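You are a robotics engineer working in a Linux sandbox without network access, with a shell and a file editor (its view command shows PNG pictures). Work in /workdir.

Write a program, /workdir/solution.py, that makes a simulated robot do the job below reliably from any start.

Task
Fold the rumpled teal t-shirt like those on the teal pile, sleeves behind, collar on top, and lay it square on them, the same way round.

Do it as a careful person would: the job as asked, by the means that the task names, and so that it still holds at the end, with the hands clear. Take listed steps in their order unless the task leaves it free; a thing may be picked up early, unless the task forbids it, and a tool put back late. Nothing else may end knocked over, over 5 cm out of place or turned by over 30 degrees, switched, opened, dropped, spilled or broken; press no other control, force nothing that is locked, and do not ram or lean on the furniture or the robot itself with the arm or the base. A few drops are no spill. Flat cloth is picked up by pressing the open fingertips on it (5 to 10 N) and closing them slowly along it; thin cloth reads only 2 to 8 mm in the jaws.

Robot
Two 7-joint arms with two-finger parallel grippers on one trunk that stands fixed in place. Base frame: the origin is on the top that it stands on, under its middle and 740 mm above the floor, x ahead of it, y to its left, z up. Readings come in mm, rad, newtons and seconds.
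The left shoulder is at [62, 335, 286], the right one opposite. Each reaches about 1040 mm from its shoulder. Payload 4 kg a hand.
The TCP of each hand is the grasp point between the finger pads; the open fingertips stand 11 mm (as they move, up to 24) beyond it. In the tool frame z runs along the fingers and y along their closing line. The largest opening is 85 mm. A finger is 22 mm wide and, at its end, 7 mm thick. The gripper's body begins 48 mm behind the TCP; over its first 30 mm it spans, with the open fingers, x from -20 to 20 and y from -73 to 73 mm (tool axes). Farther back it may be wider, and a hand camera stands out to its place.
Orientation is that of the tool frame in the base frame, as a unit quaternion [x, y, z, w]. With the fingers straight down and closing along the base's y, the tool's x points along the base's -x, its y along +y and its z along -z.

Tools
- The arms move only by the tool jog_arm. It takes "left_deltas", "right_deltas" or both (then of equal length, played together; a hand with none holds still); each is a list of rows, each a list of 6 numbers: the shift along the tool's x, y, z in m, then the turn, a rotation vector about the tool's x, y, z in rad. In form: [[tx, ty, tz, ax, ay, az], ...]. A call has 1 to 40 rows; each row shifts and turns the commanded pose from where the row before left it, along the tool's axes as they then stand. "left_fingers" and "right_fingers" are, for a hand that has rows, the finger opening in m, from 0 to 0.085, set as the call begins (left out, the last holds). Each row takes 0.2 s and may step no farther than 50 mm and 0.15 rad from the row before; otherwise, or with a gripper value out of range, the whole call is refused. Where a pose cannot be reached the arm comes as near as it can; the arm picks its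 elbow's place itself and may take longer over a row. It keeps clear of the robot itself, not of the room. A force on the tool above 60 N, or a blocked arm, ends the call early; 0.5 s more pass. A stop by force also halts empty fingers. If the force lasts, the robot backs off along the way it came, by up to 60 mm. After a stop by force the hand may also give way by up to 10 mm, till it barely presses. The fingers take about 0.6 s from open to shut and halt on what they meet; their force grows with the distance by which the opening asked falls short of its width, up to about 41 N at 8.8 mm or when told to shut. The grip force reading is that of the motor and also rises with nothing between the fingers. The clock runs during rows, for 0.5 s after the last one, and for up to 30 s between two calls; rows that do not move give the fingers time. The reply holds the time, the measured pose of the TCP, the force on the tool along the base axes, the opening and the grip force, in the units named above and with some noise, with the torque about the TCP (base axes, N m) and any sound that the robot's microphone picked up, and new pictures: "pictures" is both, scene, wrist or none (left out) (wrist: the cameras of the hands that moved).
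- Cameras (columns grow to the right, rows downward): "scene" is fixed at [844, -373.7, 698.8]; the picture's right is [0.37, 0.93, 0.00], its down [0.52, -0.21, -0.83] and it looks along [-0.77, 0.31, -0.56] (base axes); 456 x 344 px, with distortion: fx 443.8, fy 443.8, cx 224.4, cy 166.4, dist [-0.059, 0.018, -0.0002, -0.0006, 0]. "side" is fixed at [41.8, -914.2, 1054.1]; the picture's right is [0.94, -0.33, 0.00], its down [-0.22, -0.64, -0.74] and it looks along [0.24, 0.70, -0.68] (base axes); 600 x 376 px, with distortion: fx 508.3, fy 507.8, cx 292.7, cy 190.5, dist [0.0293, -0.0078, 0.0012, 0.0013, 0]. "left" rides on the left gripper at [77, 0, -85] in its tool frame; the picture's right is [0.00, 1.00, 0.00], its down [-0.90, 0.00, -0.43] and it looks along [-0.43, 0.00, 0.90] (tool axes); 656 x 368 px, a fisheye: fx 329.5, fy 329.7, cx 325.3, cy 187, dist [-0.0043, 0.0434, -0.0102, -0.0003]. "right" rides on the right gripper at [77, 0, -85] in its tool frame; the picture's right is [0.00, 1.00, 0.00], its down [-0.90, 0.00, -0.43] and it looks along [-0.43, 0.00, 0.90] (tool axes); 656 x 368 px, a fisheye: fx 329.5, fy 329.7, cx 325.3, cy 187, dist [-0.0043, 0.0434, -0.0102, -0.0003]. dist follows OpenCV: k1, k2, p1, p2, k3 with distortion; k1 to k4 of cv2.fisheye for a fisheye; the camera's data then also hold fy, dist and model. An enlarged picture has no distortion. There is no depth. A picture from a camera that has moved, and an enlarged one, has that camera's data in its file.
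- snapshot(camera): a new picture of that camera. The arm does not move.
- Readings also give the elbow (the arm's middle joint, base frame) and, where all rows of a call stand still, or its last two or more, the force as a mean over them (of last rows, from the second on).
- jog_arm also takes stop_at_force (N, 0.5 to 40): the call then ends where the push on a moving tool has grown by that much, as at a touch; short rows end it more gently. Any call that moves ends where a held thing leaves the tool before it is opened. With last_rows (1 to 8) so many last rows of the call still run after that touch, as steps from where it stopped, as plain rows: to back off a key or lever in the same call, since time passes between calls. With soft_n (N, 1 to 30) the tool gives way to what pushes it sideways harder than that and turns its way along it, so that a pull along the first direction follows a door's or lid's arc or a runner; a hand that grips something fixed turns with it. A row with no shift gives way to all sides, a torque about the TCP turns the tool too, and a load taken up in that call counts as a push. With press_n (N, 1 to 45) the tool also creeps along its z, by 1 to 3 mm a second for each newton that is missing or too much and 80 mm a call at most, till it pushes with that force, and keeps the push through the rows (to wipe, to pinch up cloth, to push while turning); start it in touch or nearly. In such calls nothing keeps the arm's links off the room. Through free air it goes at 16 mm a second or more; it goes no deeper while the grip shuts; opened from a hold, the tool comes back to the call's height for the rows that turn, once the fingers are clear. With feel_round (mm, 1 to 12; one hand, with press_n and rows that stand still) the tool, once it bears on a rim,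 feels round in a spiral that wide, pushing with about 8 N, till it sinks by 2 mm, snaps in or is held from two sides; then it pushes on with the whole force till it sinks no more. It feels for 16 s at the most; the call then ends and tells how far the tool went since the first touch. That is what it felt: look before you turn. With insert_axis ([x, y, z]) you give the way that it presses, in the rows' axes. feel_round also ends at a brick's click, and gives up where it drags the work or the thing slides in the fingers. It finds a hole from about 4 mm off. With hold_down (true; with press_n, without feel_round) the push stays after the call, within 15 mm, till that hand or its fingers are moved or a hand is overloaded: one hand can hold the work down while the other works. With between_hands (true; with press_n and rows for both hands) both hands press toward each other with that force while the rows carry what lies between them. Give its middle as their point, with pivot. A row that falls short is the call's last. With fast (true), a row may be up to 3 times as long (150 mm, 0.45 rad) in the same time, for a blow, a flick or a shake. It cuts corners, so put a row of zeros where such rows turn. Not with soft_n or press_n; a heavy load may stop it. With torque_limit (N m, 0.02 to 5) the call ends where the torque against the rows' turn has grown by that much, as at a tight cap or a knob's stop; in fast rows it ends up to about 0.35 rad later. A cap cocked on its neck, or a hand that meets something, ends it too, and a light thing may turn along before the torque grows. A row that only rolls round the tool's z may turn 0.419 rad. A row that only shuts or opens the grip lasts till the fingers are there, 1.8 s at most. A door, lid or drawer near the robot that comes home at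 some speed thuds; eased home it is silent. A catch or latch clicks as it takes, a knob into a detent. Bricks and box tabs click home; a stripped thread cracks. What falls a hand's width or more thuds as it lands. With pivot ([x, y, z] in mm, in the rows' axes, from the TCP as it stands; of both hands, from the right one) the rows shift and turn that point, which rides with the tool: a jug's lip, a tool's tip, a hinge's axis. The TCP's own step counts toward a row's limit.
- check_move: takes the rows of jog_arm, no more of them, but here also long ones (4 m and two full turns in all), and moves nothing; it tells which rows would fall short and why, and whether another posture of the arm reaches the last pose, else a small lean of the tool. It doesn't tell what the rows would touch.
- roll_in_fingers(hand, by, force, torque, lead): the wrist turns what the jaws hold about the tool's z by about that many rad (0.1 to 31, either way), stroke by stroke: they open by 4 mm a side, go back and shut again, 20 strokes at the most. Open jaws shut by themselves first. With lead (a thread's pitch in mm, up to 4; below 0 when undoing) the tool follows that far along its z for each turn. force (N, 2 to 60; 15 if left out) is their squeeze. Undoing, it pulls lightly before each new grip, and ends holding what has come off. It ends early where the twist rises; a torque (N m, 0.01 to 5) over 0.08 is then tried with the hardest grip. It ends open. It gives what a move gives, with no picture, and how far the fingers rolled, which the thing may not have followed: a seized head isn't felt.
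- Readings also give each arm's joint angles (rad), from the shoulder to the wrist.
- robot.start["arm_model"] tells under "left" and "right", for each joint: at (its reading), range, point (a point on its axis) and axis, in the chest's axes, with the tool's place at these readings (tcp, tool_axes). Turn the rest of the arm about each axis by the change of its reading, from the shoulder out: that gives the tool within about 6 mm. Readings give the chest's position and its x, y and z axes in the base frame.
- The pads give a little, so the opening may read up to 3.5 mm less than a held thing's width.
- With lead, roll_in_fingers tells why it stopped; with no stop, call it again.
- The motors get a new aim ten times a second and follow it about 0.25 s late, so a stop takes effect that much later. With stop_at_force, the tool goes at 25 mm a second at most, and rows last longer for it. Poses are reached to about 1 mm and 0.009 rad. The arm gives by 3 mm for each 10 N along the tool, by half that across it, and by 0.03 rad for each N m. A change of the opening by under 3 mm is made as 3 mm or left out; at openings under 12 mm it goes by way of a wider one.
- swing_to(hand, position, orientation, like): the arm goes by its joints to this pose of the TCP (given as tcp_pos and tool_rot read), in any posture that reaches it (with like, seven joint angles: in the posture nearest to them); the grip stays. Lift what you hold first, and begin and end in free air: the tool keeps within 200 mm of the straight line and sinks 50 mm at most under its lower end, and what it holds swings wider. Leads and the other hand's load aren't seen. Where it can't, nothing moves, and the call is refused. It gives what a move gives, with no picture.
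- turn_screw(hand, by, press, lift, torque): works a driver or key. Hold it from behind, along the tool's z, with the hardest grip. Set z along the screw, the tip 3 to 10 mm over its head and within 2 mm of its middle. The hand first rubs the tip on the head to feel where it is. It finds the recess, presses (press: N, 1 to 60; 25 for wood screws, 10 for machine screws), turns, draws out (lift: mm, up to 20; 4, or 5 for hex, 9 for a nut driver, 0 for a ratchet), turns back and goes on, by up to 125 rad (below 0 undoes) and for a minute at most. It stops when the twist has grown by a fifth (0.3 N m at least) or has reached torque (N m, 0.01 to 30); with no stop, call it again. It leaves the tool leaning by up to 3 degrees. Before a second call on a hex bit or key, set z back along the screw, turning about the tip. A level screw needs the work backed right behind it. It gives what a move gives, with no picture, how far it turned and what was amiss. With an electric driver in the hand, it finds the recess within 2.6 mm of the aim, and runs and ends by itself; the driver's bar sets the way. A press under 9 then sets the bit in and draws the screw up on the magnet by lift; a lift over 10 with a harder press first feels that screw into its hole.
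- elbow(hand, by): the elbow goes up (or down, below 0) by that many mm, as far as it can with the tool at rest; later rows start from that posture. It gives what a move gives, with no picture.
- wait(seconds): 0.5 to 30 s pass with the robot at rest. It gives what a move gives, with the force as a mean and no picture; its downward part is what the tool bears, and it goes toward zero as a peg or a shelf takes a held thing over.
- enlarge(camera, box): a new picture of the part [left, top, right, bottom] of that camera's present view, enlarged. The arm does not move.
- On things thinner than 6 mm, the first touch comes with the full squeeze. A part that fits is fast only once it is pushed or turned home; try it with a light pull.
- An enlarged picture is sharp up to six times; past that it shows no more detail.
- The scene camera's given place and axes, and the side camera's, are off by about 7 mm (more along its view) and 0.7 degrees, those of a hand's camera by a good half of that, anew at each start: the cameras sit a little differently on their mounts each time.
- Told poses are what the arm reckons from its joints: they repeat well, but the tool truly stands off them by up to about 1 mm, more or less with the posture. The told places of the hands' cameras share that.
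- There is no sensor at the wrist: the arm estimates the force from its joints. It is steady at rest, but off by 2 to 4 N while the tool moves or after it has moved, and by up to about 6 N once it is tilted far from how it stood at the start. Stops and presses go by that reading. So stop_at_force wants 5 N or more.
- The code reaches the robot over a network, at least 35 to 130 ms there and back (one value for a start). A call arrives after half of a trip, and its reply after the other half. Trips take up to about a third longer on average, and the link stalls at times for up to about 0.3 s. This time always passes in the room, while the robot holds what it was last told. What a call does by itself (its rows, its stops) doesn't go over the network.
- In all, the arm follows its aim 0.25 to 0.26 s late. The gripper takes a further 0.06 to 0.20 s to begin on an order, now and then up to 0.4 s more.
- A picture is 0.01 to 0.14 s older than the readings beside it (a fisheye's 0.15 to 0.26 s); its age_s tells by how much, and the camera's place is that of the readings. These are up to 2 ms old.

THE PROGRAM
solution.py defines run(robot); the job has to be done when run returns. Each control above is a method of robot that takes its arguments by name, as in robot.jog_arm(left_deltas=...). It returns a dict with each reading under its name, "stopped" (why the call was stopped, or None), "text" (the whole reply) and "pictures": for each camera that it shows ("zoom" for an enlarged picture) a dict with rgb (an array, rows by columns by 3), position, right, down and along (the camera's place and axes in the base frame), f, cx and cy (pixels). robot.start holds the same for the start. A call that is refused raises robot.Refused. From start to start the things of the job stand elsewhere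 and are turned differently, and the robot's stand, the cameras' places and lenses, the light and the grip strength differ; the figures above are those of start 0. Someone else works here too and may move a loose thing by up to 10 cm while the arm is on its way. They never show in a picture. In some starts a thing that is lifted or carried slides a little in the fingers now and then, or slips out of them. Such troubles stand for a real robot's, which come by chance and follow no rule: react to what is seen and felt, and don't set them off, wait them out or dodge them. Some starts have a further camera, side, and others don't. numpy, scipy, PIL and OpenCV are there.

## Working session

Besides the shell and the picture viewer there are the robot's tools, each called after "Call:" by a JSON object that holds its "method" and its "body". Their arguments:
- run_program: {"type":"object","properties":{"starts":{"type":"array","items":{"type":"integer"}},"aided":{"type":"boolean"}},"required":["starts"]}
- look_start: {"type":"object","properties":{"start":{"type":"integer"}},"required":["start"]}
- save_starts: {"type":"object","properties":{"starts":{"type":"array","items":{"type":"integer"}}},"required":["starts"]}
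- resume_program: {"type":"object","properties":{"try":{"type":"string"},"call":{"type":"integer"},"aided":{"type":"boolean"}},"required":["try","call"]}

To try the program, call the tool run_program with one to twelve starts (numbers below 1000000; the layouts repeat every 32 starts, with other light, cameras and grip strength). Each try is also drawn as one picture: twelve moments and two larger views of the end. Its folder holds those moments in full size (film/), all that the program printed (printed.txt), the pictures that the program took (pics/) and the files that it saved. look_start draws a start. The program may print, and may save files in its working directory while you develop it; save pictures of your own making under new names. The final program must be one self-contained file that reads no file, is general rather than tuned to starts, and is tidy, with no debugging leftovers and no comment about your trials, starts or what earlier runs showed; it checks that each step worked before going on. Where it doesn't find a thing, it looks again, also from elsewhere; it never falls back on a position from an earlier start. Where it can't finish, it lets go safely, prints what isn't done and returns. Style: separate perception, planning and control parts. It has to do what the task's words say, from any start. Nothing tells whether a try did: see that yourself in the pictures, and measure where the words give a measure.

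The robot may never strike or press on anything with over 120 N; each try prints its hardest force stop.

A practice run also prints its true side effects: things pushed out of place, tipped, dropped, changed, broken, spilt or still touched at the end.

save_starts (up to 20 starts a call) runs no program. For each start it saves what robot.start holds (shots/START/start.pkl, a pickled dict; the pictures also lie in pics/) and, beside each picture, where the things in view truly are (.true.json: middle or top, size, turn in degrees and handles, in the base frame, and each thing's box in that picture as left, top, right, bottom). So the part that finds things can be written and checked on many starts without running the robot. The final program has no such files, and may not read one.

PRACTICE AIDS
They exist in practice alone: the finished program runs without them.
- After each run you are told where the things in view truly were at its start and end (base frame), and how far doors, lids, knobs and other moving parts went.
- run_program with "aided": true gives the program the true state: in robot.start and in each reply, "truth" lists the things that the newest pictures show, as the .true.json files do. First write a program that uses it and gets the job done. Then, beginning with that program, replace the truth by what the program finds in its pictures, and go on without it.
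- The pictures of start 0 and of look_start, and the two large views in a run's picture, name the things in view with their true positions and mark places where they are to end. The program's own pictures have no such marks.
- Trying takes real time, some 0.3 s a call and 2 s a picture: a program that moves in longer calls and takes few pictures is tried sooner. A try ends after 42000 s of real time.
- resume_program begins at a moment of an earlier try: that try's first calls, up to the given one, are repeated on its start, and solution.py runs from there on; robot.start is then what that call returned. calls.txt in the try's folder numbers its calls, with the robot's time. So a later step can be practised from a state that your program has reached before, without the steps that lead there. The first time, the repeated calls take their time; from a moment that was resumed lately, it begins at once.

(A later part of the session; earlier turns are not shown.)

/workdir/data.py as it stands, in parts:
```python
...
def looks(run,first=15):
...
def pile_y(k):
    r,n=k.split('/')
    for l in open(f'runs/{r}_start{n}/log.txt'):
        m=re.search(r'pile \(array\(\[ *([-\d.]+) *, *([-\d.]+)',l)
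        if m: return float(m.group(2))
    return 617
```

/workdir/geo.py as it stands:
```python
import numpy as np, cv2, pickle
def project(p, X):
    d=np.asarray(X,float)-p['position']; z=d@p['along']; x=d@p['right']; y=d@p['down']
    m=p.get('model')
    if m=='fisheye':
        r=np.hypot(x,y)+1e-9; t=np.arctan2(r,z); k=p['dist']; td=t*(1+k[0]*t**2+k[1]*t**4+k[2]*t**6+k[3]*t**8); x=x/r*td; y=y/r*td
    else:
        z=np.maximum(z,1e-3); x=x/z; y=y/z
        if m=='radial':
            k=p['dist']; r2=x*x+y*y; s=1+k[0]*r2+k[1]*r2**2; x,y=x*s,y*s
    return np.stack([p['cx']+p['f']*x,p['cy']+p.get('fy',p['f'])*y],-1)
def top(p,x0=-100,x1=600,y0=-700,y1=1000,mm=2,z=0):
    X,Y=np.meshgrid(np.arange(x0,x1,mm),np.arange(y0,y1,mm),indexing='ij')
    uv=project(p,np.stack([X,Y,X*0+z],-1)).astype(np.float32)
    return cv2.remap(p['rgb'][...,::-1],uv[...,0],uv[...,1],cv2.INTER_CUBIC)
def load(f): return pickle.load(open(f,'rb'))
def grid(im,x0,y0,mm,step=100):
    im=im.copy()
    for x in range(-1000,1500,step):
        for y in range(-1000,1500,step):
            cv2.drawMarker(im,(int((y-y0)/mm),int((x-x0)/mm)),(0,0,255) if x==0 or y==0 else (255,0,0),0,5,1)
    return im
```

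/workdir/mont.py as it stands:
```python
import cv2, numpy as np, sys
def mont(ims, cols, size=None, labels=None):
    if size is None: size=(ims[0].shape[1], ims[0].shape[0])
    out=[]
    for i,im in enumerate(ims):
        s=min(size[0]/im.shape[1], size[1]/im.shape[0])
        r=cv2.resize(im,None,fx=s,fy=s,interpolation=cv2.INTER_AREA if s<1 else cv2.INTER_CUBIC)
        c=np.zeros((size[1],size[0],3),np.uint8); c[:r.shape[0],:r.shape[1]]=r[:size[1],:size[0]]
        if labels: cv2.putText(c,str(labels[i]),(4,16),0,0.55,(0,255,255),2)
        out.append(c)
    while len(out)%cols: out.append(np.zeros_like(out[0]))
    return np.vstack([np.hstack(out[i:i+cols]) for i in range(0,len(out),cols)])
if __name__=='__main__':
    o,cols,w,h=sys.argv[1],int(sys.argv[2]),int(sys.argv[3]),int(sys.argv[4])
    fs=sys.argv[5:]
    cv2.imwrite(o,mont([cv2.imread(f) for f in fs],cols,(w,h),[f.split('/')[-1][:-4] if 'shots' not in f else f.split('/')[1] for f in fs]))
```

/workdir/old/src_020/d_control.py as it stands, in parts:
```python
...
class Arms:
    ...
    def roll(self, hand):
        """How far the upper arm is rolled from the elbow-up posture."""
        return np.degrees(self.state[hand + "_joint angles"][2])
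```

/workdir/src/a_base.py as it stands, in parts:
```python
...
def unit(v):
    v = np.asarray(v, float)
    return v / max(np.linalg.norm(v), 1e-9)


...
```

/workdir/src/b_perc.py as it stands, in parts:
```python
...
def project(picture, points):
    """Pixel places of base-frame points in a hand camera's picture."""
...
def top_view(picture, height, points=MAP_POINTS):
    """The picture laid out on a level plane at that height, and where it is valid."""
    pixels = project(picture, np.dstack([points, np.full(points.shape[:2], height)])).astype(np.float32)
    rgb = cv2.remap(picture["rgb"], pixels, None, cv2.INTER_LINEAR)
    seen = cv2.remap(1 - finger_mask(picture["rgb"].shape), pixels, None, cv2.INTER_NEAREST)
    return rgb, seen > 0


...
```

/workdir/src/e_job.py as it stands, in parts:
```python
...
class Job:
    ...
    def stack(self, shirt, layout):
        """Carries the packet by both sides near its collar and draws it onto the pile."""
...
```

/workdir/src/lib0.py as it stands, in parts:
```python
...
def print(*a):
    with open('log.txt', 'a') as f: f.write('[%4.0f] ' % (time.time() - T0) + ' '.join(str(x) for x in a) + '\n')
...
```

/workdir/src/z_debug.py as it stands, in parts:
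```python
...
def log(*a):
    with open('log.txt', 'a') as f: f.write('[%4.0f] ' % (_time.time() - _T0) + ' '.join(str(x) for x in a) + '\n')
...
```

```bash
cd /workdir && cat src/d_control.py; cat lk.py pk.py lg.sh rs.sh st.sh
```

```text
# ------------------------------------------------------------------ control

QUICK = dict(fast=True, step=90.0)
PINCH_FORCE = 7.0
EMPTY_JAWS, BOTH_HALVES = 0.3, 7.0


class Arms:
    """Moves both hands through poses given in the base frame."""

    def __init__(self, robot, reach):
        self.robot, self.reach = robot, reach
        self.state = dict(robot.start)
        self.aim = {h: self.measured(h) for h in HANDS}
        self.opening = {h: self.width(h) for h in HANDS}

    def measured(self, hand):
        position = np.array(self.state[hand + "_tcp_pos"], float)
        turn = Rot.from_quat(self.state[hand + "_tool_rot"])
        along = turn.apply([0, 0, 1])
        lean = unit(along[:2]) * np.degrees(np.arccos(np.clip(-along[2], -1, 1)))
        upright = Rot.from_rotvec([lean[1], -lean[0], 0.0], degrees=True).inv() * turn
        return self.reach.unwound(hand, pose(position, position[2], heading(upright.apply([1, 0, 0])), lean))[0]

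    def width(self, hand):
        return self.state[hand + "_grip_width"]

    def poses(self, hands=HANDS):
        return {h: self.aim[h] for h in hands}

    def span(self):
        """The middle between both hands' fingertips, and their distance."""
        left, right = (tip_of(self.aim[h])[:2] for h in HANDS)
        return (left + right) / 2, np.linalg.norm(left - right)

    def move(self, *stops, step=48.0, fingers=None, settle=0, **options):
        """Goes through the stops, each a dict of poses by hand, all hands in step; tells whether it arrived."""
        turn = 0.3 if options.get("fast") else 0.135
        paths = {h: [self.aim[h]] for h in HANDS if any(h in stop for stop in stops)}
        for stop in stops:
            legs = {h: (path[-1], self.reach.eased(h, stop[h]) if h in stop else path[-1]) for h, path in paths.items()}
            rows = 1
            for a, b in legs.values():
                angle = np.radians(np.linalg.norm((b - a)[3:])) * 1.05
                rows = max(rows, int(np.ceil(max(np.linalg.norm((b - a)[:3]) / step, angle / turn))))
            while any(self._widest_turn(a, b, rows) > turn * 1.08 for a, b in legs.values()):
                rows += 1
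            for h, (a, b) in legs.items():
                paths[h] += list(np.linspace(a, b, rows + 1)[1:])
        return self._play({h: path[1:] + path[-1:] * settle for h, path in paths.items()}, fingers, options)

    def stay(self, hands, fingers, rows=1, **options):
        return self._play({h: [self.aim[h]] * rows for h in hands}, fingers, options)

    @staticmethod
    def _widest_turn(a, b, rows):
        turns = [rotation(p) for p in np.linspace(a, b, rows + 1)]
        return max((p.inv() * q).magnitude() for p, q in zip(turns, turns[1:]))

    def _play(self, paths, fingers, options):
        if DRY: paths = {h: [shifted(p, z=max(0, 135 * np.clip((520 - p[1]) / 250, 0, 1) - p[2])) for p in path] for h, path in paths.items()}; options = {k: v for k, v in options.items() if k == 'fast'}  #D
        for first in range(0, max(map(len, paths.values()), default=0), 40):
            call = dict(options)
            for hand, path in paths.items():
                call[hand + "_deltas"] = [self._row(hand, p) for p in path[first:first + 40]]
                if fingers is not None:
                    call[hand + "_fingers"], self.opening[hand] = fingers / 1000.0, fingers
            self.state.update(self.robot.jog_arm(**call))
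            if not all([self._arrived(hand, "press_n" in options) for hand in paths]):
                return False
        return True

    def _row(self, hand, p):
        back, shift = rotation(self.aim[hand]).inv(), p[:3] - self.aim[hand][:3]
        self.aim[hand] = p
        return np.r_[back.apply(shift) / 1000.0, (back * rotation(p)).as_rotvec()].tolist()

    def _arrived(self, hand, pressing):
        now, stopped = self.measured(hand), self.state["stopped"]
        off = np.linalg.norm(now[:3] - self.aim[hand][:3])
        askew = (rotation(now).inv() * rotation(self.aim[hand])).magnitude()
        if pressing or stopped or off > 8.0 or askew > 0.06 or f"{hand} hand out of reach" in self.state["text"]:
            self.aim[hand] = now
        return not stopped and (pressing or off < 15.0)

    def swing(self, hand, p, roll=0.0):
        """Takes the arm to the pose with its elbow up, or turned outward by a roll below 0."""
        p = self.reach.eased(hand, p)
        plain = np.radians([roll - SIDE[hand] * self.reach.bearing(hand, p), 12, roll, 86, 0, 80, 0]).tolist()
        self.state.update(self.robot.swing_to(hand=hand, position=p[:3].tolist(), like=plain,
                                              orientation=rotation(p).as_quat().tolist()))
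        self.aim[hand] = self.measured(hand)

    def get_ready(self, swing=False):
        """Brings both arms forward with their elbows up."""
        ready = {h: pose((440, SIDE[h] * 200), 320, 0) for h in HANDS}
        swing = swing or not self.move(ready, **QUICK)
        for hand in HANDS:
            if swing or abs(np.degrees(self.state[hand + "_joint angles"][2])) > 22:
                self.swing(hand, ready[hand])


class Eyes:
    """Takes pictures with the hand cameras and keeps what is known of the table."""

    def __init__(self, robot, arms):
        self.robot, self.arms = robot, arms
        self.mount = {h: np.zeros(6) for h in HANDS}
        self.edge = self.pile = None

    def pictures_from(self, poses):
        if not self.arms.move(poses, fingers=85, settle=2, **QUICK):
            for hand, p in poses.items():
                self.arms.swing(hand, p)
        return [remounted(self.robot.snapshot(camera=h)["pictures"][h], self.mount[h]) for h in poses]

    def survey(self):
        """Learns how the cameras sit, where the table ends and where the pile lies."""
        for hand in sorted(HANDS, key=lambda h: -SIDE[h] * self.arms.aim[h][1]):
            self.arms.swing(hand, parked(hand))
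        rounds = [{"left": pose((230, 600), 480, 0, (15, 0)), "right": pose((330, -150), 300, 120)},
                  {"left": pose((280, 560), 330, 100, (0, 10)), "right": pose((300, -130), 450, -80, (0, -10))},
                  {"left": pose((330, 250), 300, -120), "right": pose((330, -250), 280, 0)},
                  {h: lookout(h) for h in HANDS}]
        views = [view for poses in rounds for view in zip(poses, self.pictures_from(poses))]
        if find_table_edge([picture for _, picture in views[-2:]]) is None:
            views += zip(HANDS, self.pictures_from({h: shifted(lookout(h), (110, 0), -60) for h in HANDS}))
        self.edge = find_table_edge([picture for _, picture in views[-2:]])
        if self.edge is None:
            raise Setback("the table's edge was not found")
        self.mount = calibrate(views, self.edge)
        self.edge = find_table_edge([remounted(picture, self.mount[h]) for h, picture in views[-2:]]) or self.edge
        self.locate_pile(remounted(views[0][1], self.mount["left"]))
        log('edge', self.edge, 'mount', {h: (m * [1, 1, 1, 1000, 1000, 1000]).round(1).tolist() for h, m in self.mount.items()})  #D

    def above(self, y):
        return self.pictures_from({"left": pose((230, y), 480, 0, (15, 0))})[0]

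    def locate_pile(self, picture):
        for view in itertools.chain([picture], map(self.above, (450, 760))):
            pile = find_pile(view)
            if pile is not None:
                self.pile = pile.box()
                log('pile (array([%.1f, %.1f])' % tuple(self.pile.centre), self.pile)  #D
                return
        raise Setback("the teal pile was not found")

    def find_shirt(self, height=4.0):
        """The shirt on the table beside the pile, or None."""
        zone = MAP_Y < self.pile.centre[1] - self.pile.width / 2 - 25
        for y in (150, 450):
            patches = find_patches(self.pictures_from({h: lookout(h, y) for h in HANDS}), height, zone)
            if patches:
                return patches[0]
        return None

    def look(self, height=4.0):
        shirt = self.find_shirt(height)
        if shirt is None:
            raise Setback("the shirt is not to be seen on the table")
        return shirt


class Fingers:
    """Pinches, carries and lets go of cloth, minding what the jaws read."""

    def __init__(self, arms):
        self.arms, self.misses = arms, 0

    def holding(self):
        return [h for h in HANDS if self.arms.opening[h] == 0 and self.arms.width(h) > EMPTY_JAWS]

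    def pinch(self, grasps, prefer=None, swivel=90):
        arms = self.arms
        opening = max(grasp.opening for grasp in grasps.values()) + 10 * self.misses
        self._press_on({h: arms.reach.stance(h, grasp._replace(opening=opening), (prefer or {}).get(h, arms.aim[h][3]),
                                             swivel) for h, grasp in grasps.items()}, opening)
        arms.stay(grasps, 0, press_n=PINCH_FORCE)
        self._confirm(grasps, EMPTY_JAWS)

    def pinch_sides(self, shirt, middle, angle, bite, thickness, least):
        """Pinches all plies at both side edges: the inner pads stay put while the outer ones sweep the table."""
        arms, bite = self.arms, bite + 5 * self.misses
        inward = {h: -SIDE[h] * perp(towards(angle)) for h in HANDS}
        spots = {h: edge_point(shirt, middle, -inward[h]) + bite * inward[h] for h in HANDS}

        def astride(opening):
            return {h: astride_pose(spots[h], inward[h], angle, opening, thickness + self.misses) for h in HANDS}

        self._press_on(astride(bite + 10), bite + 10)
        for opening in (bite - 6, 22):
            arms.move(astride(opening), fingers=opening, settle=1, press_n=PINCH_FORCE)
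        arms.move(astride(12), fingers=0, settle=2, press_n=PINCH_FORCE)
        self._confirm(HANDS, least)

    def pinch_top(self, hand, spot):
        """Feels down to cloth of unknown height and pinches its top."""
        arms = self.arms
        arms.move({hand: pose(spot, 160, 60)}, fingers=50)
        arms.move({hand: pose(spot, 20, 60)}, step=10, stop_at_force=6.0)
        arms.stay([hand], 50, 3, press_n=PINCH_FORCE)
        arms.stay([hand], 0, press_n=PINCH_FORCE)
        self._confirm([hand], EMPTY_JAWS)

    def _press_on(self, down, opening):
        arms = self.arms
        log('pinch', down)  #D
        if not (all(arms.reach.allows(h, p) for h, p in down.items())
                and arms.move(raised(down, 90), fingers=opening, **QUICK)
                and arms.move(raised(down, 20), raised(down, 5))):
            raise Setback("the cloth lies out of reach")
        arms.stay(down, opening, 3, press_n=PINCH_FORCE)

    def _confirm(self, hands, least):
        if DRY or all(self.arms.width(h) > least for h in hands):
            self.misses = 0
            return
        self.let_go(hands)
        self.misses = (self.misses + 1) % 3
        log('MISS', self.misses)  #D
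        raise (Miss if self.misses else Setback)("the cloth could not be pinched")

    def carry(self, *stops, **options):
        holding = self.holding()
        arrived = self.arms.move(*stops, **options)
        if self.holding() != holding:
            raise Setback("the cloth slipped out of the fingers")
        if not arrived and "stop_at_force" not in options:
            raise Setback("the cloth could not be carried to its place")

    def let_go(self, hands, opening=45, slide=None):
        """Opens, slides out from under the cloth by a shift for each hand, and rises."""
        arms = self.arms
        arms.stay(hands, opening)
        clear = {h: shifted(p, slide[h], slide[h][2]) if slide else p for h, p in arms.poses(hands).items()}
        arms.move(clear, raised(clear, 100))


#!/usr/bin/env python3
"""lk.py RUN cols mm 'look indices' [x0 x1 y0 y1 z]: blended, calibrated top views of looks (0 = first after the survey)"""
import sys,cv2,itertools
from data import *
from mont import mont
from geo import grid
run=sys.argv[1]; cols=int(sys.argv[2]); mm=float(sys.argv[3]); sel=sys.argv[4]
x0,x1,y0,y1,z=map(float,sys.argv[5:10]) if len(sys.argv)>5 else (10,560,-300,300,5)
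ims=[];lab=[]
import os
for k,G in itertools.groupby(looks(run,int(os.environ.get('FIRST',15))),lambda l:l[0].split(':')[0]):
    L=list(G); L=eval(f'L[{sel}]') if ':' in sel else [L[i] for i in eval(f'[{sel}]') if -len(L)<=i<len(L)]
    for name,ps,t,_ in L:
        oy=0
        if ps[0]['position'][1]>400:
            oy=next((u['centre'][1] for u in _ or [] if 'folded' in u['name']),None) or pile_y(k); ps=ps[:1]
        pts=np.stack(np.meshgrid(np.arange(x0,x1,mm),np.arange(y0,y1,mm)+oy,indexing='ij'),-1); a=0;w=1e-9
        for p in ps:
            rgb,seen=S.top_view(p,z,pts); tr=(seen+1e-9)*np.exp(-np.minimum(np.sum((pts-p['position'][:2])**2,-1)/120**2,15))+1e-20; a=a+rgb*tr[...,None]; w=w*1+tr
        im=grid(np.uint8(a/(w-1e-9)[...,None])[...,::-1],x0,y0+oy,mm)
        if t:
            for k,c in enumerate(t['own_corners']+[t['neck']]): cv2.circle(im,(int((c[1]-y0-oy)/mm),int((c[0]-x0)/mm)),3,[(0,0,255),(0,0,255),(0,255,255),(0,255,255),(255,0,255)][k],1)
        if oy: cv2.rectangle(im,(int((-107-y0)/mm),int((123-x0)/mm)),(int((107-y0)/mm),int((367-x0)/mm)),(255,255,255),1)
        ims.append(im); lab.append(name[4:])
cv2.imwrite('v/a.jpg',mont(ims,cols,None,lab))
#!/usr/bin/env python3
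"""pk.py RUN cols px 'indices' : peek pictures"""
import sys,glob,cv2,numpy as np
from mont import mont
run=sys.argv[1]; cols,px=map(int,sys.argv[2:4]); sel=sys.argv[4] if len(sys.argv)>4 else ':'
ims=[];lab=[]
for d in sorted([d for r in run.split(',') for d in glob.glob(f'runs/{r}' if 'start' in r else f'runs/{r}*')],key=lambda s:(s[:8],len(s),s)):
    L=sorted(glob.glob(d+'/peek*.jpg')); L=eval(f'L[{sel}]') if ':' in sel else [L[i] for i in eval(f'[{sel}]') if -len(L)<=i<len(L)]
    for f in L:
        a=cv2.imread(f); k=min(px/a.shape[1],.85*px/a.shape[0]); a=cv2.resize(a,None,fx=k,fy=k,interpolation=cv2.INTER_AREA); b=np.zeros((int(.85*px)+1,px+1,3),np.uint8); b[:a.shape[0],:a.shape[1]]=a
        ims.append(np.uint8(255*(b/255.)**0.75)); lab.append(d.split('start')[-1]+':'+f[-7:-4])
cv2.imwrite('v/p.jpg',mont(ims,cols,None,lab))
#!/bin/bash
# lg.sh RUNDIR first last : compact log
grep -v TRUE runs/$1/log.txt | awk -v a=$2 -v b=${3:-9999} '{ if (match($0,/#[0-9]+ /)) n=substr($0,RSTART+1,RLENGTH-2)+0; if (n>=a && n<=b) print }' | sed 's/ jog_arm//; s/^\[ *[0-9]*\] *//' | cut -c1-250
#!/bin/bash
# rs.sh RUN_startK 'python statements using job' : builds a solution for resume_program
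cd /workdir; ./mk.sh src/e_job.py
python3 - "$1" "$2" <<'P'
import sys,re
from data import *
d='runs/'+sys.argv[1]; t=open(d+'/log.txt').read()
m=re.search(r'pile \(array\(\[ *([-\d.]+) *, *([-\d.]+)',t); e=re.search(r'edge ([\d.]+)',t).group(1)
M={h:v.tolist() for h,v in mounts(d).items()}
open('solution.py','a').write(f'''
RESUME = True
def resumed(job):
    global VARIANT
    eyes = job.eyes; eyes.edge = {e}; eyes.pile = Layout(np.array([{m.group(1)} - 113.5, {m.group(2)}]), 0.0, 207, 227); eyes.mount = {{h: np.array(v) for h, v in {M}.items()}}
    log('pile (array([%.1f, %.1f])' % tuple(eyes.pile.centre)); log('edge', eyes.edge, 'mount', {{h: (m * [1, 1, 1, 1000, 1000, 1000]).round(1).tolist() for h, m in eyes.mount.items()}})
    {sys.argv[2]}
''')
P
#!/bin/bash
# st.sh RUN : one-line story of each try
for d in $(ls -d runs/$1_start* | sort -t t -k3 -n); do echo -n "${d#runs/*_start}: "; grep -E "STATE|SETBACK| span|MISS|STRIP|PACKET|FINAL|FLAP|FLAW" $d/log.txt | sed -E 's/^\[ *[0-9]*\] //; s/STATE laid area ([0-9]+)[0-9]{3}\.0 misfit ([0-9.]+) <o \[ *([-0-9]+).* ang ([-0-9.]+) w ([0-9]+) len ([0-9]+).* print ([0-9]+)/LAID(a\1 m\2 x\3 \4° \5x\6 p\7)/; s/STATE ([a-zA-Z]{2})[a-z]* area.*/\1/; s/hem span ([0-9]+).* turn (-?[0-9]+).*/h\1,\2/; s/span ([0-9]+).*/s\1/; s/SETBACK (.*)/X[\1]/; s/FLAP.*\{\}//; s/FLAP (.).*/F\1/; s/(STRIP|PACKET|FINAL) <.* ang ([-0-9.]+) w ([0-9]+) len ([0-9]+)> fill 0(\...)[0-9]*/\1(\2° \3x\4 \5)/; s/ collar.*//; s/ held.*//' | tr '\n' ' ' | tr -s ' '; echo; done
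```

```bash
cd /workdir && ./lk.py 021 4 1 '-1' 80 440 -180 180 85
```

```text
(no output)
```

View /workdir/v/a.jpg

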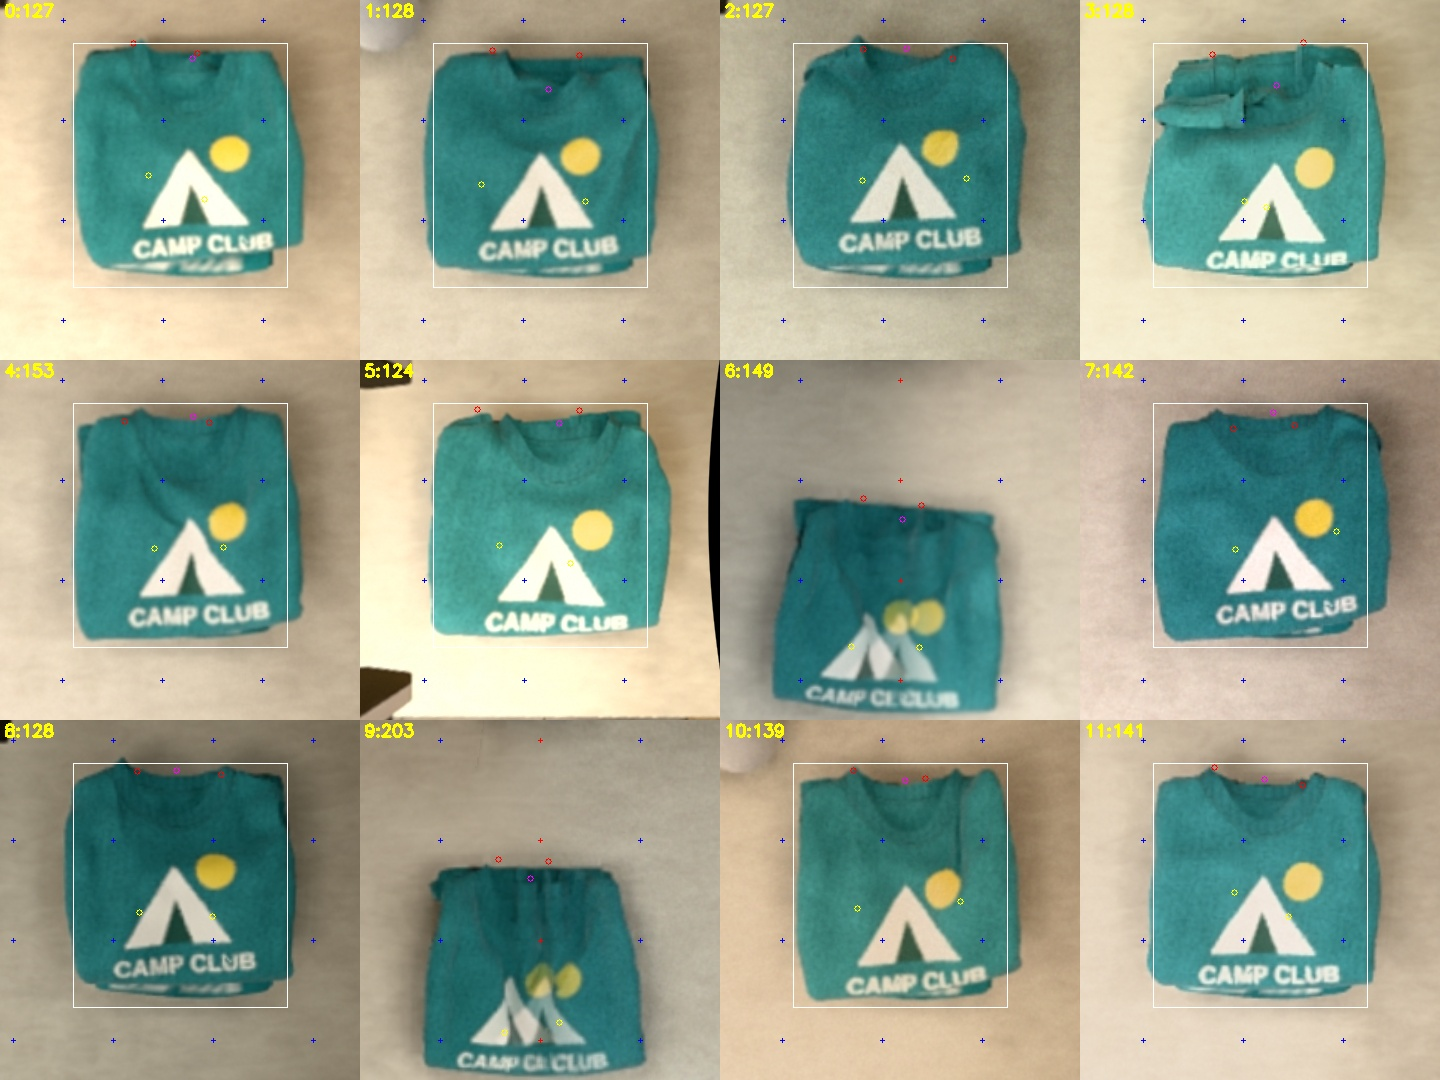

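```bash
cd /workdir && cat data.py | head -60; for k in 0 1 2 3 4 5 6 7 8 9 10 11; do echo -n "$k: "; awk '/PACKET/{p=1} p&&/jog_arm/{n=split($0,a,"w"); s=""; m=$0; while (match(m,/ w[0-9.]+/)) {s=s substr(m,RSTART+2,RLENGTH-2) "/"; m=substr(m,RSTART+RLENGTH)}; printf "%s ", s}' runs/021_start$k/log.txt | tr ' ' '\n' | awk -F/ '$1<14 && $1!=""{printf "%s/%s ", $1,$2}'; echo; done
```

```text
"""looks(run) -> list of (label, pictures(list, remounted), truth)"""
import glob,pickle,re,ast,numpy as np,solution as S
def mounts(d):
    for l in open(d+'/log.txt'):
        if 'mount {' in l:
            m=ast.literal_eval(l[l.index('{'):]); return {h:np.array(v)/[1,1,1,1000,1000,1000] for h,v in m.items()}
    return {h:np.zeros(6) for h in S.HANDS}
def looks(run,first=15):
    out=[]
    for d in sorted([d for r in run.split(',') for d in glob.glob(f'runs/{r}' if 'start' in r else f'runs/{r}*')],key=lambda s:(s[:8],len(s),s)):
        M=mounts(d); last=-5
        for f in sorted(glob.glob(d+'/c*.pkl')):
            n=int(f[-7:-4])
            if n<first: continue
            D=pickle.load(open(f,'rb'))
            ps=[S.remounted(p,M[c]) for c,p in D['pictures'].items() if c in M]
            if not ps: continue
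            t=next((t for t in D['truth'] or [] if t['name']=='teal t-shirt'),None)
            if n==last+1: out[-1][1].extend(ps); out[-1][2]=out[-1][2] or t
            else: out.append([d[5:8]+'/'+d.split('start')[-1]+':%d'%n,ps,t,D['truth']])
            last=n
    return out

def pile_y(k):
    r,n=k.split('/')
    for l in open(f'runs/{r}_start{n}/log.txt'):
        m=re.search(r'pile \(array\(\[ *([-\d.]+) *, *([-\d.]+)',l)
        if m: return float(m.group(2))
    return 617
0: 8.4/8.8 8.0/8.4 8.0/8.4 8.0/8.4 
1: 7.1/8.8 6.9/8.4 6.9/8.0 6.9/8.0 
2: 7.2/8.4 7.2/7.6 7.2/7.2 7.2/7.2 
3: 8.1/8.1 7.2/7.2 7.2/7.2 7.2/7.2 
4: 7.0/10.1 7.0/9.0 7.4/9.4 7.0/9.0 7.0/9.0 7.0/9.0 
5: 7.3/7.9 6.4/7.3 6.4/7.3 6.4/7.3 
6: 6.8/8.4 6.8/8.4 6.8/8.4 
7: 7.2/6.5 7.2/7.2 7.2/6.8 7.2/6.8 7.2/6.8 
8: 9.2/8.4 8.8/7.1 8.8/7.1 8.8/7.1 
9: 6.5/7.6 6.5/7.6 6.5/8.0 
10: 6.9/7.6 7.1/9.2 7.1/8.4 7.1/8.4 7.1/8.4 
11: 6.5/8.8 7.1/8.2 7.1/7.5 7.1/7.5 7.1/7.5 
```

```bash
cd /workdir && python3 - <<'E'
import itertools
from data import *
for k,G in itertools.groupby(looks('021',15),lambda l:l[0].split(':')[0]):
    print([l[0][4:] for l in G])
E
./pk.py 021 6 260
```

```text
['0:16', '0:31', '0:45', '0:57', '0:72', '0:85', '0:103', '0:105', '0:123', '0:127']
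['1:16', '1:31', '1:45', '1:57', '1:72', '1:86', '1:104', '1:106', '1:124', '1:128']
['2:16', '2:31', '2:45', '2:57', '2:72', '2:86', '2:103', '2:105', '2:123', '2:127']
['3:16', '3:31', '3:46', '3:58', '3:73', '3:86', '3:104', '3:106', '3:124', '3:128']
['4:16', '4:31', '4:45', '4:57', '4:72', '4:85', '4:103', '4:105', '4:118', '4:130', '4:149', '4:153']
['5:16', '5:31', '5:45', '5:57', '5:72', '5:85', '5:104', '5:106', '5:124']
['6:16', '6:31', '6:45', '6:57', '6:72', '6:86', '6:103', '6:105', '6:118', '6:130', '6:149']
['7:16', '7:31', '7:46', '7:58', '7:73', '7:86', '7:105', '7:107', '7:120', '7:138', '7:142']
['8:16', '8:31', '8:46', '8:58', '8:73', '8:86', '8:104', '8:106', '8:124', '8:128']
['9:16', '9:31', '9:45', '9:58', '9:71', '9:86', '9:99', '9:111', '9:126', '9:139', '9:157', '9:159', '9:172', '9:184', '9:203']
['10:16', '10:31', '10:45', '10:57', '10:72', '10:85', '10:103', '10:105', '10:118', '10:135', '10:139']
['11:16', '11:31', '11:45', '11:57', '11:72', '11:86', '11:103', '11:105', '11:118', '11:137', '11:141']
```

```bash
cd /workdir && for k in 0 1 2 3 4 5 6 7 8 9 10 11; do echo -n "$k: "; awk '/STRIP/{p=1} /PACKET/{p=0} p&&/jog_arm/{n=split($0,a,"w"); s=""; m=$0; while (match(m,/ w[0-9.]+/)) {s=s substr(m,RSTART+2,RLENGTH-2) "/"; m=substr(m,RSTART+RLENGTH)}; printf "%s ", s}' runs/021_start$k/log.txt | tr ' ' '\n' | awk -F/ '$1<14 && $1!=""{printf "%s/%s ", $1,$2}'; grep STRIP runs/021_start$k/log.txt | sed 's/.*collar/collar/' | awk '{printf "collar %.0f held %.0f radius %.0f\n",$2,$4,$6}'; done
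cat > lk2.py <<'E'
#!/usr/bin/env python3
"""lk2.py RUN cols mm TAG [x0 x1 y0 y1 z] [all]: the look just before a log line with TAG"""
import sys,cv2,itertools,re
from data import *
from mont import mont
from geo import grid
run=sys.argv[1]; cols=int(sys.argv[2]); mm=float(sys.argv[3]); tag=sys.argv[4]
x0,x1,y0,y1,z=map(float,sys.argv[5:10]) if len(sys.argv)>5 else (10,560,-300,300,5)
ims=[];lab=[]
for name,ps,t,_ in tagged(run,tag,len(sys.argv)>10):
    pts=np.stack(np.meshgrid(np.arange(x0,x1,mm),np.arange(y0,y1,mm),indexing='ij'),-1); a=0;w=1e-9
    for p in ps:
        rgb,seen=S.top_view(p,z,pts); tr=(seen+1e-9)*np.exp(-np.minimum(np.sum((pts-p['position'][:2])**2,-1)/120**2,15))+1e-20; a=a+rgb*tr[...,None]; w=w*1+tr
    im=np.float32(a/(w-1e-9)[...,None])[...,::-1]; im=grid(np.uint8(255*(im/255)**0.8).copy(),x0,y0,mm)
    if t:
        for k,c in enumerate(t['own_corners']+[t['neck']]): cv2.circle(im,(int((c[1]-y0)/mm),int((c[0]-x0)/mm)),3,[(0,0,255),(0,0,255),(0,255,255),(0,255,255),(255,0,255)][k],1)
    ims.append(im); lab.append(name[4:])
cv2.imwrite('v/a.jpg',mont(ims,cols,None,lab))
E
chmod +x lk2.py
cat >> data.py <<'E'

def tagged(run,tag,every=False):
    import itertools
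    out=[]
    for k,G in itertools.groupby(looks(run,0),lambda l:l[0].split(':')[0]):
        L=list(G); r,s=k.split('/'); n=0; seen=set()
        for l in open(f'runs/{r}_start{s}/log.txt'):
            m=re.search(r'#(\d+) ',l)
            if m: n=int(m.group(1))
            if re.search(tag,l):
                c=[x for x in L if int(x[0].split(':')[1])<=n+1]
                if c and c[-1][0] not in seen: out.append(c[-1]); seen.add(c[-1][0])
                if not every: break
    return out
E
./lk2.py 021 4 0.9 PACKET 190 490 -160 160 16
```

```text
0: 4.8/5.2 4.4/4.8 collar 489 held 399 radius 152
1: 4.8/5.2 4.3/4.8 collar 486 held 391 radius 148
2: 4.8/4.8 4.4/4.0 collar 483 held 392 radius 153
3: 6.0/6.0 4.8/5.6 collar 498 held 393 radius 138
4: 7.0/6.2 4.7/4.7 collar 490 held 398 radius 152
5: 5.5/5.9 4.8/4.8 collar 496 held 389 radius 136
6: 5.5/6.5 5.1/4.8 collar 493 held 390 radius 140
7: 4.3/5.2 4.0/4.3 collar 486 held 387 radius 145
8: 4.4/6.3 4.0/4.8 collar 490 held 399 radius 154
9: 4.0/6.1 4.0/4.4 collar 496 held 411 radius 159
10: 6.4/4.3 5.2/4.1 collar 492 held 406 radius 156
11: 6.1/5.1 4.8/4.4 collar 491 held 391 radius 145
```

View /workdir/v/a.jpg

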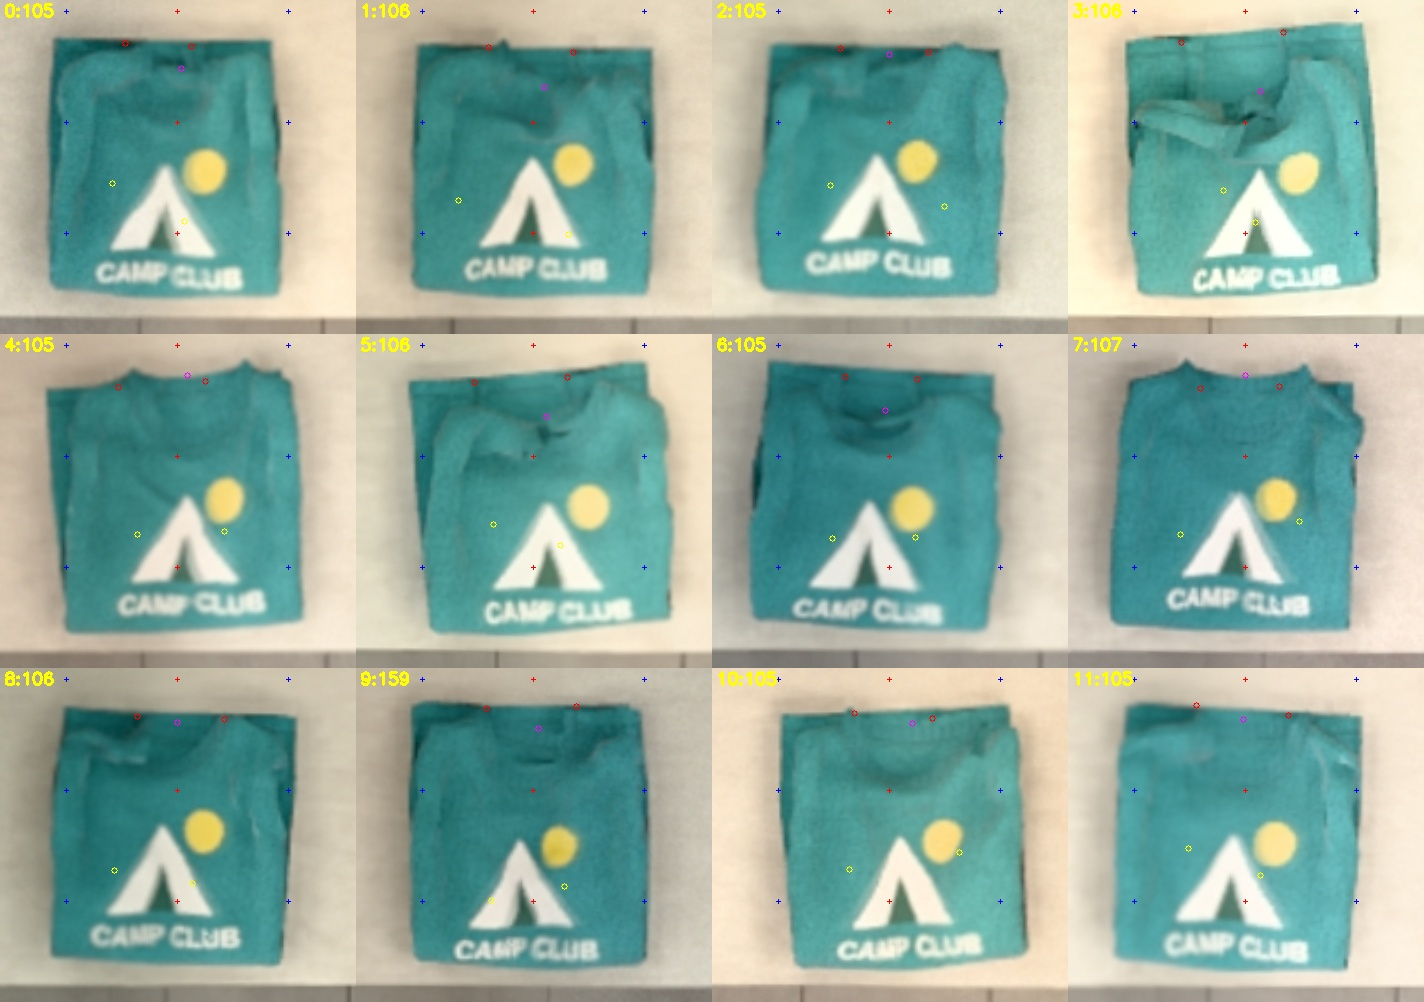

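View /workdir/v/p.jpg

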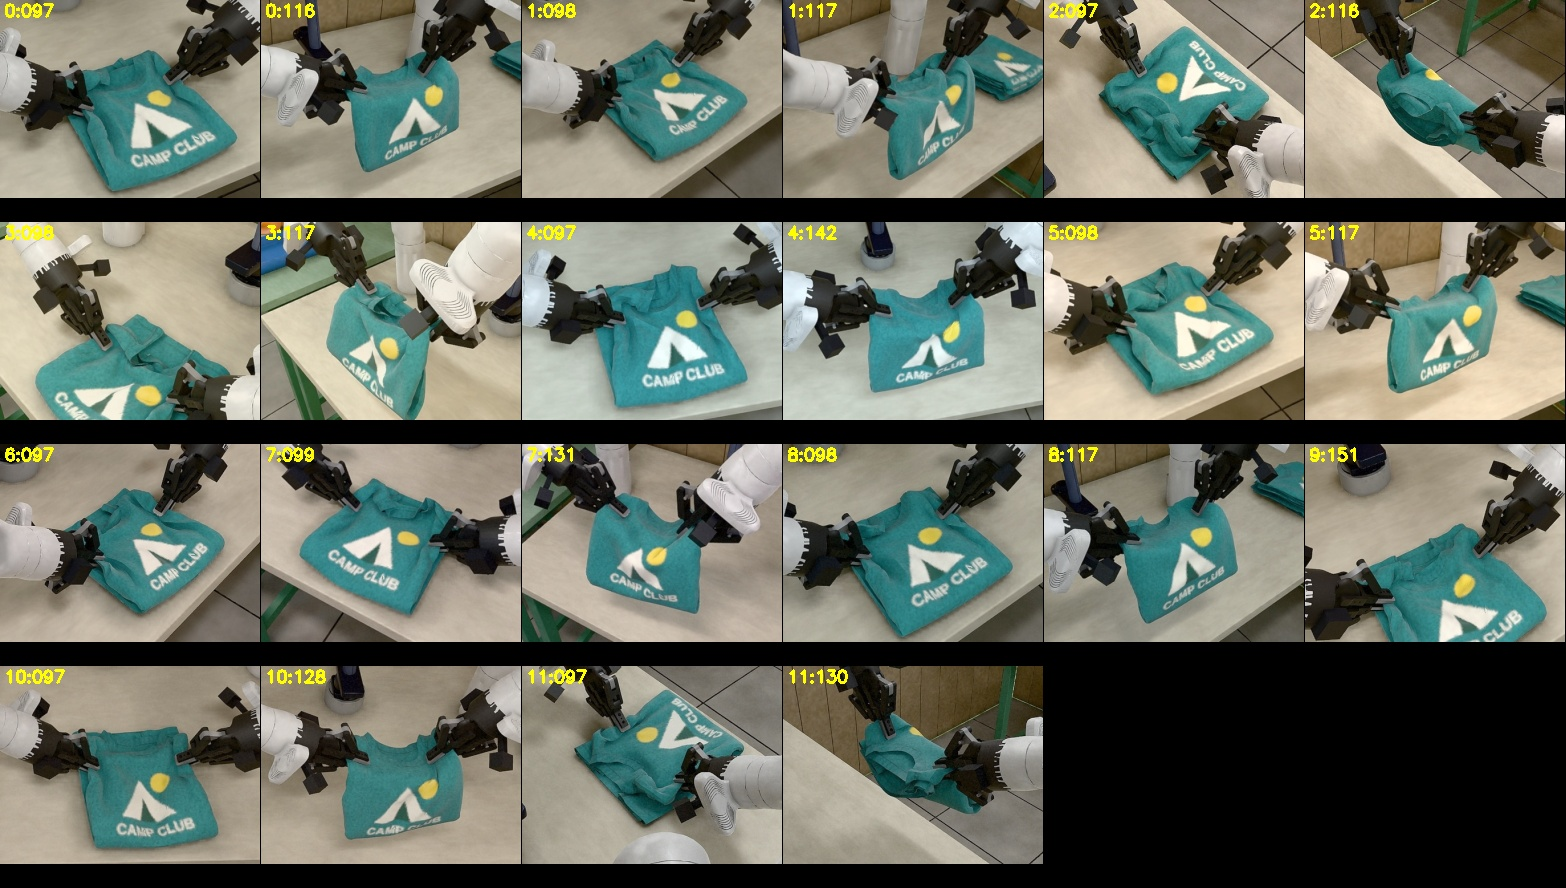

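```bash
cd /workdir && cat > sz.py <<'E'
#!/usr/bin/env python3
import sys,itertools
from data import *
def d(t):
    if not t: return '-'
    c=np.array(t['corners'])[:,:2]; return f"x{c[:,0].min():.0f}..{c[:,0].max():.0f} y{c[:,1].min():.0f}..{c[:,1].max():.0f} sides {np.linalg.norm(c-np.roll(c,1,0),axis=1).round().astype(int).tolist()} z{t['top_z']:.0f}"
for tag in sys.argv[2:]:
    for n,ps,t,T in tagged(sys.argv[1],tag): print(tag,n,d(t))
E
chmod +x sz.py; ./sz.py 021 STRIP PACKET FINAL; python3 - <<'E'
from data import *
n,ps,t,T=tagged('021_start0','FINAL')[0]
for u in T: print(u)
E
grep -h "edge " runs/021*/log.txt | cut -c1-20; ls runs/021_start0 | head -50 | tr '\n' ' '
```

```text
STRIP 021/0:85 x58..520 y-113..89 sides [442, 195, 461, 194] z38
STRIP 021/1:86 x68..521 y-111..93 sides [435, 195, 450, 204] z32
STRIP 021/2:86 x64..521 y-98..105 sides [182, 451, 203, 442] z44
STRIP 021/3:86 x59..521 y-115..101 sides [424, 195, 462, 209] z39
STRIP 021/4:85 x55..518 y-107..107 sides [443, 186, 463, 199] z44
STRIP 021/5:85 x64..519 y-109..124 sides [442, 195, 456, 207] z38
STRIP 021/6:86 x59..524 y-111..101 sides [188, 457, 196, 448] z31
STRIP 021/7:86 x68..507 y-110..98 sides [439, 196, 432, 197] z42
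STRIP 021/8:86 x57..523 y-109..104 sides [184, 462, 202, 438] z33
STRIP 021/9:139 x53..517 y-107..96 sides [454, 189, 464, 203] z35
STRIP 021/10:85 x46..514 y-100..109 sides [452, 184, 468, 200] z37
STRIP 021/11:86 x61..512 y-119..105 sides [191, 443, 209, 441] z34
PACKET 021/0:105 x222..453 y-112..92 sides [228, 204, 230, 195] z42
PACKET 021/1:106 x228..454 y-110..105 sides [211, 223, 211, 216] z46
PACKET 021/2:105 x230..451 y-112..97 sides [209, 218, 206, 221] z53
PACKET 021/3:106 x210..454 y-107..118 sides [227, 211, 232, 211] z52
PACKET 021/4:105 x220..457 y-118..113 sides [220, 214, 229, 211] z40
PACKET 021/5:106 x212..457 y-113..124 sides [225, 213, 235, 214] z40
PACKET 021/6:105 x214..455 y-122..94 sides [211, 230, 203, 233] z39
PACKET 021/7:107 x229..454 y-120..97 sides [215, 222, 203, 221] z42
PACKET 021/8:106 x223..459 y-112..107 sides [201, 227, 207, 228] z49
PACKET 021/9:159 x224..451 y-110..103 sides [227, 209, 224, 206] z42
PACKET 021/10:105 x219..459 y-97..125 sides [229, 209, 222, 204] z44
PACKET 021/11:105 x221..460 y-121..103 sides [213, 229, 212, 224] z45
FINAL 021/0:127 x127..342 y521..740 sides [210, 212, 201, 187] z116
FINAL 021/1:128 x133..346 y413..628 sides [209, 215, 203, 205] z112
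FINAL 021/2:127 x127..340 y619..839 sides [198, 220, 206, 183] z114
FINAL 021/3:128 x130..344 y511..735 sides [203, 224, 209, 189] z113
FINAL 021/4:153 x135..359 y511..738 sides [213, 217, 206, 204] z113
FINAL 021/7:142 x141..362 y628..846 sides [221, 218, 186, 200] z113
FINAL 021/8:128 x131..343 y560..781 sides [199, 210, 205, 212] z110
FINAL 021/10:139 x136..359 y414..636 sides [224, 204, 195, 197] z115
FINAL 021/11:141 x141..342 y513..729 sides [216, 189, 204, 201] z112
{'name': 'teal t-shirt', 'centre': [240.0, 624.0, 79.0], 'corners': [[342.0, 529.0, 90.0], [325.0, 740.0, 64.0], [127.0, 708.0, 69.0], [132.0, 521.0, 73.0]], 'top_z': 116.0, 'own_corners': [[123.0, 570.0, 72.0], [133.0, 634.0, 77.0], [279.0, 641.0, 75.0], [255.0, 585.0, 79.0]], 'lies_open': 0.26, 'neck': [138.0, 629.0, 77.0]}
{'name': 'folded teal t-shirt', 'centre': [244.0, 617.0, 52.0], 'size': [215.0, 244.0, 21.0], 'yaw': 90.0, 'tilt': 0, 'foot_top_z': [41.0, 62.0]}
{'name': 'folded teal t-shirt', 'centre': [239.0, 622.0, 31.0], 'size': [215.0, 244.0, 21.0], 'yaw': 91.0, 'tilt': 0, 'foot_top_z': [19.0, 43.0]}
[  54] edge 480.0 mo
[  51] edge 480.0 mo
[  58] edge 481.0 mo
[  56] edge 481.0 mo
[  54] edge 480.0 mo
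[  63] edge 478.0 mo
[  54] edge 480.0 mo
[  56] edge 480.0 mo
[  58] edge 479.0 mo
[  53] edge 480.0 mo
[  61] edge 480.0 mo
[  65] edge 480.0 mo
c004.pkl c005.pkl c007.pkl c008.pkl c010.pkl c011.pkl c013.pkl c014.pkl c016.pkl c017.pkl c031.pkl c032.pkl c045.pkl c046.pkl c057.pkl c058.pkl c072.pkl c073.pkl c085.pkl c086.pkl c103.pkl c105.pkl c106.pkl c123.pkl c124.pkl c127.pkl calls.txt film film.png log.txt peek097.jpg peek116.jpg pics printed.txt solution.py 
```

```bash
cd /workdir && grep TRUE runs/020_start4/log.txt | tail -5; cat > sv.py <<'E'
#!/usr/bin/env python3
"""sv.py RUN cols: side views of the finished pile"""
import sys,cv2
from data import *
from mont import mont
ims=[];lab=[]
for n,ps,t,T in looks(sys.argv[1],0):
    for p in ps:
        if p['position'][2]<330 and p['along'][1]>0.5 and p['position'][1]>0:
            c=np.array([245,pile_y(n.split(':')[0]),65.]); f=S.unit(c-p['position']); r=S.unit(np.cross(f,[0,0,1])); dn=np.cross(f,r)
            u,v=np.meshgrid(np.arange(-200,200,.8),np.arange(-110,130,.8)); pts=c+u[...,None]*r+v[...,None]*dn
            im=cv2.remap(p['rgb'],S.project(p,pts).astype(np.float32),None,cv2.INTER_CUBIC)[...,::-1]
            ims.append(np.uint8(255*(im/255.)**.7)); lab.append(n[4:]+(' z%d'%t['top_z'] if t else ''))
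cv2.imwrite('v/p.jpg',mont(ims,int(sys.argv[2]),None,lab))
E
chmod +x sv.py; ./sv.py 020,021 3
```

```text
[ 178]       TRUE [[257, -30, 6], [240, 34, 13], [310, -7, 5], [294, -57, 18]] neck [208, 1, 2] open 0.28 top 45.0 
[ 225]       TRUE [[256, -31, 5], [241, 33, 14], [309, -8, 5], [294, -56, 6]] neck [207, 5, 2] open 0.27 top 45.0 
[ 302]       TRUE [[352, -39, 235], [336, 34, 244], [397, -5, 233], [393, -55, 252]] neck [309, -4, 231] open 0.18 top 295.0 
[ 408]       TRUE [[170, 589, 65], [146, 658, 72], [218, 619, 75], [204, 571, 76]] neck [118, 624, 57] open 0.27 top 118.0 
[ 436]       TRUE [[166, 588, 66], [145, 656, 69], [218, 620, 77], [204, 569, 79]] neck [118, 621, 53] open 0.28 top 107.0 
```

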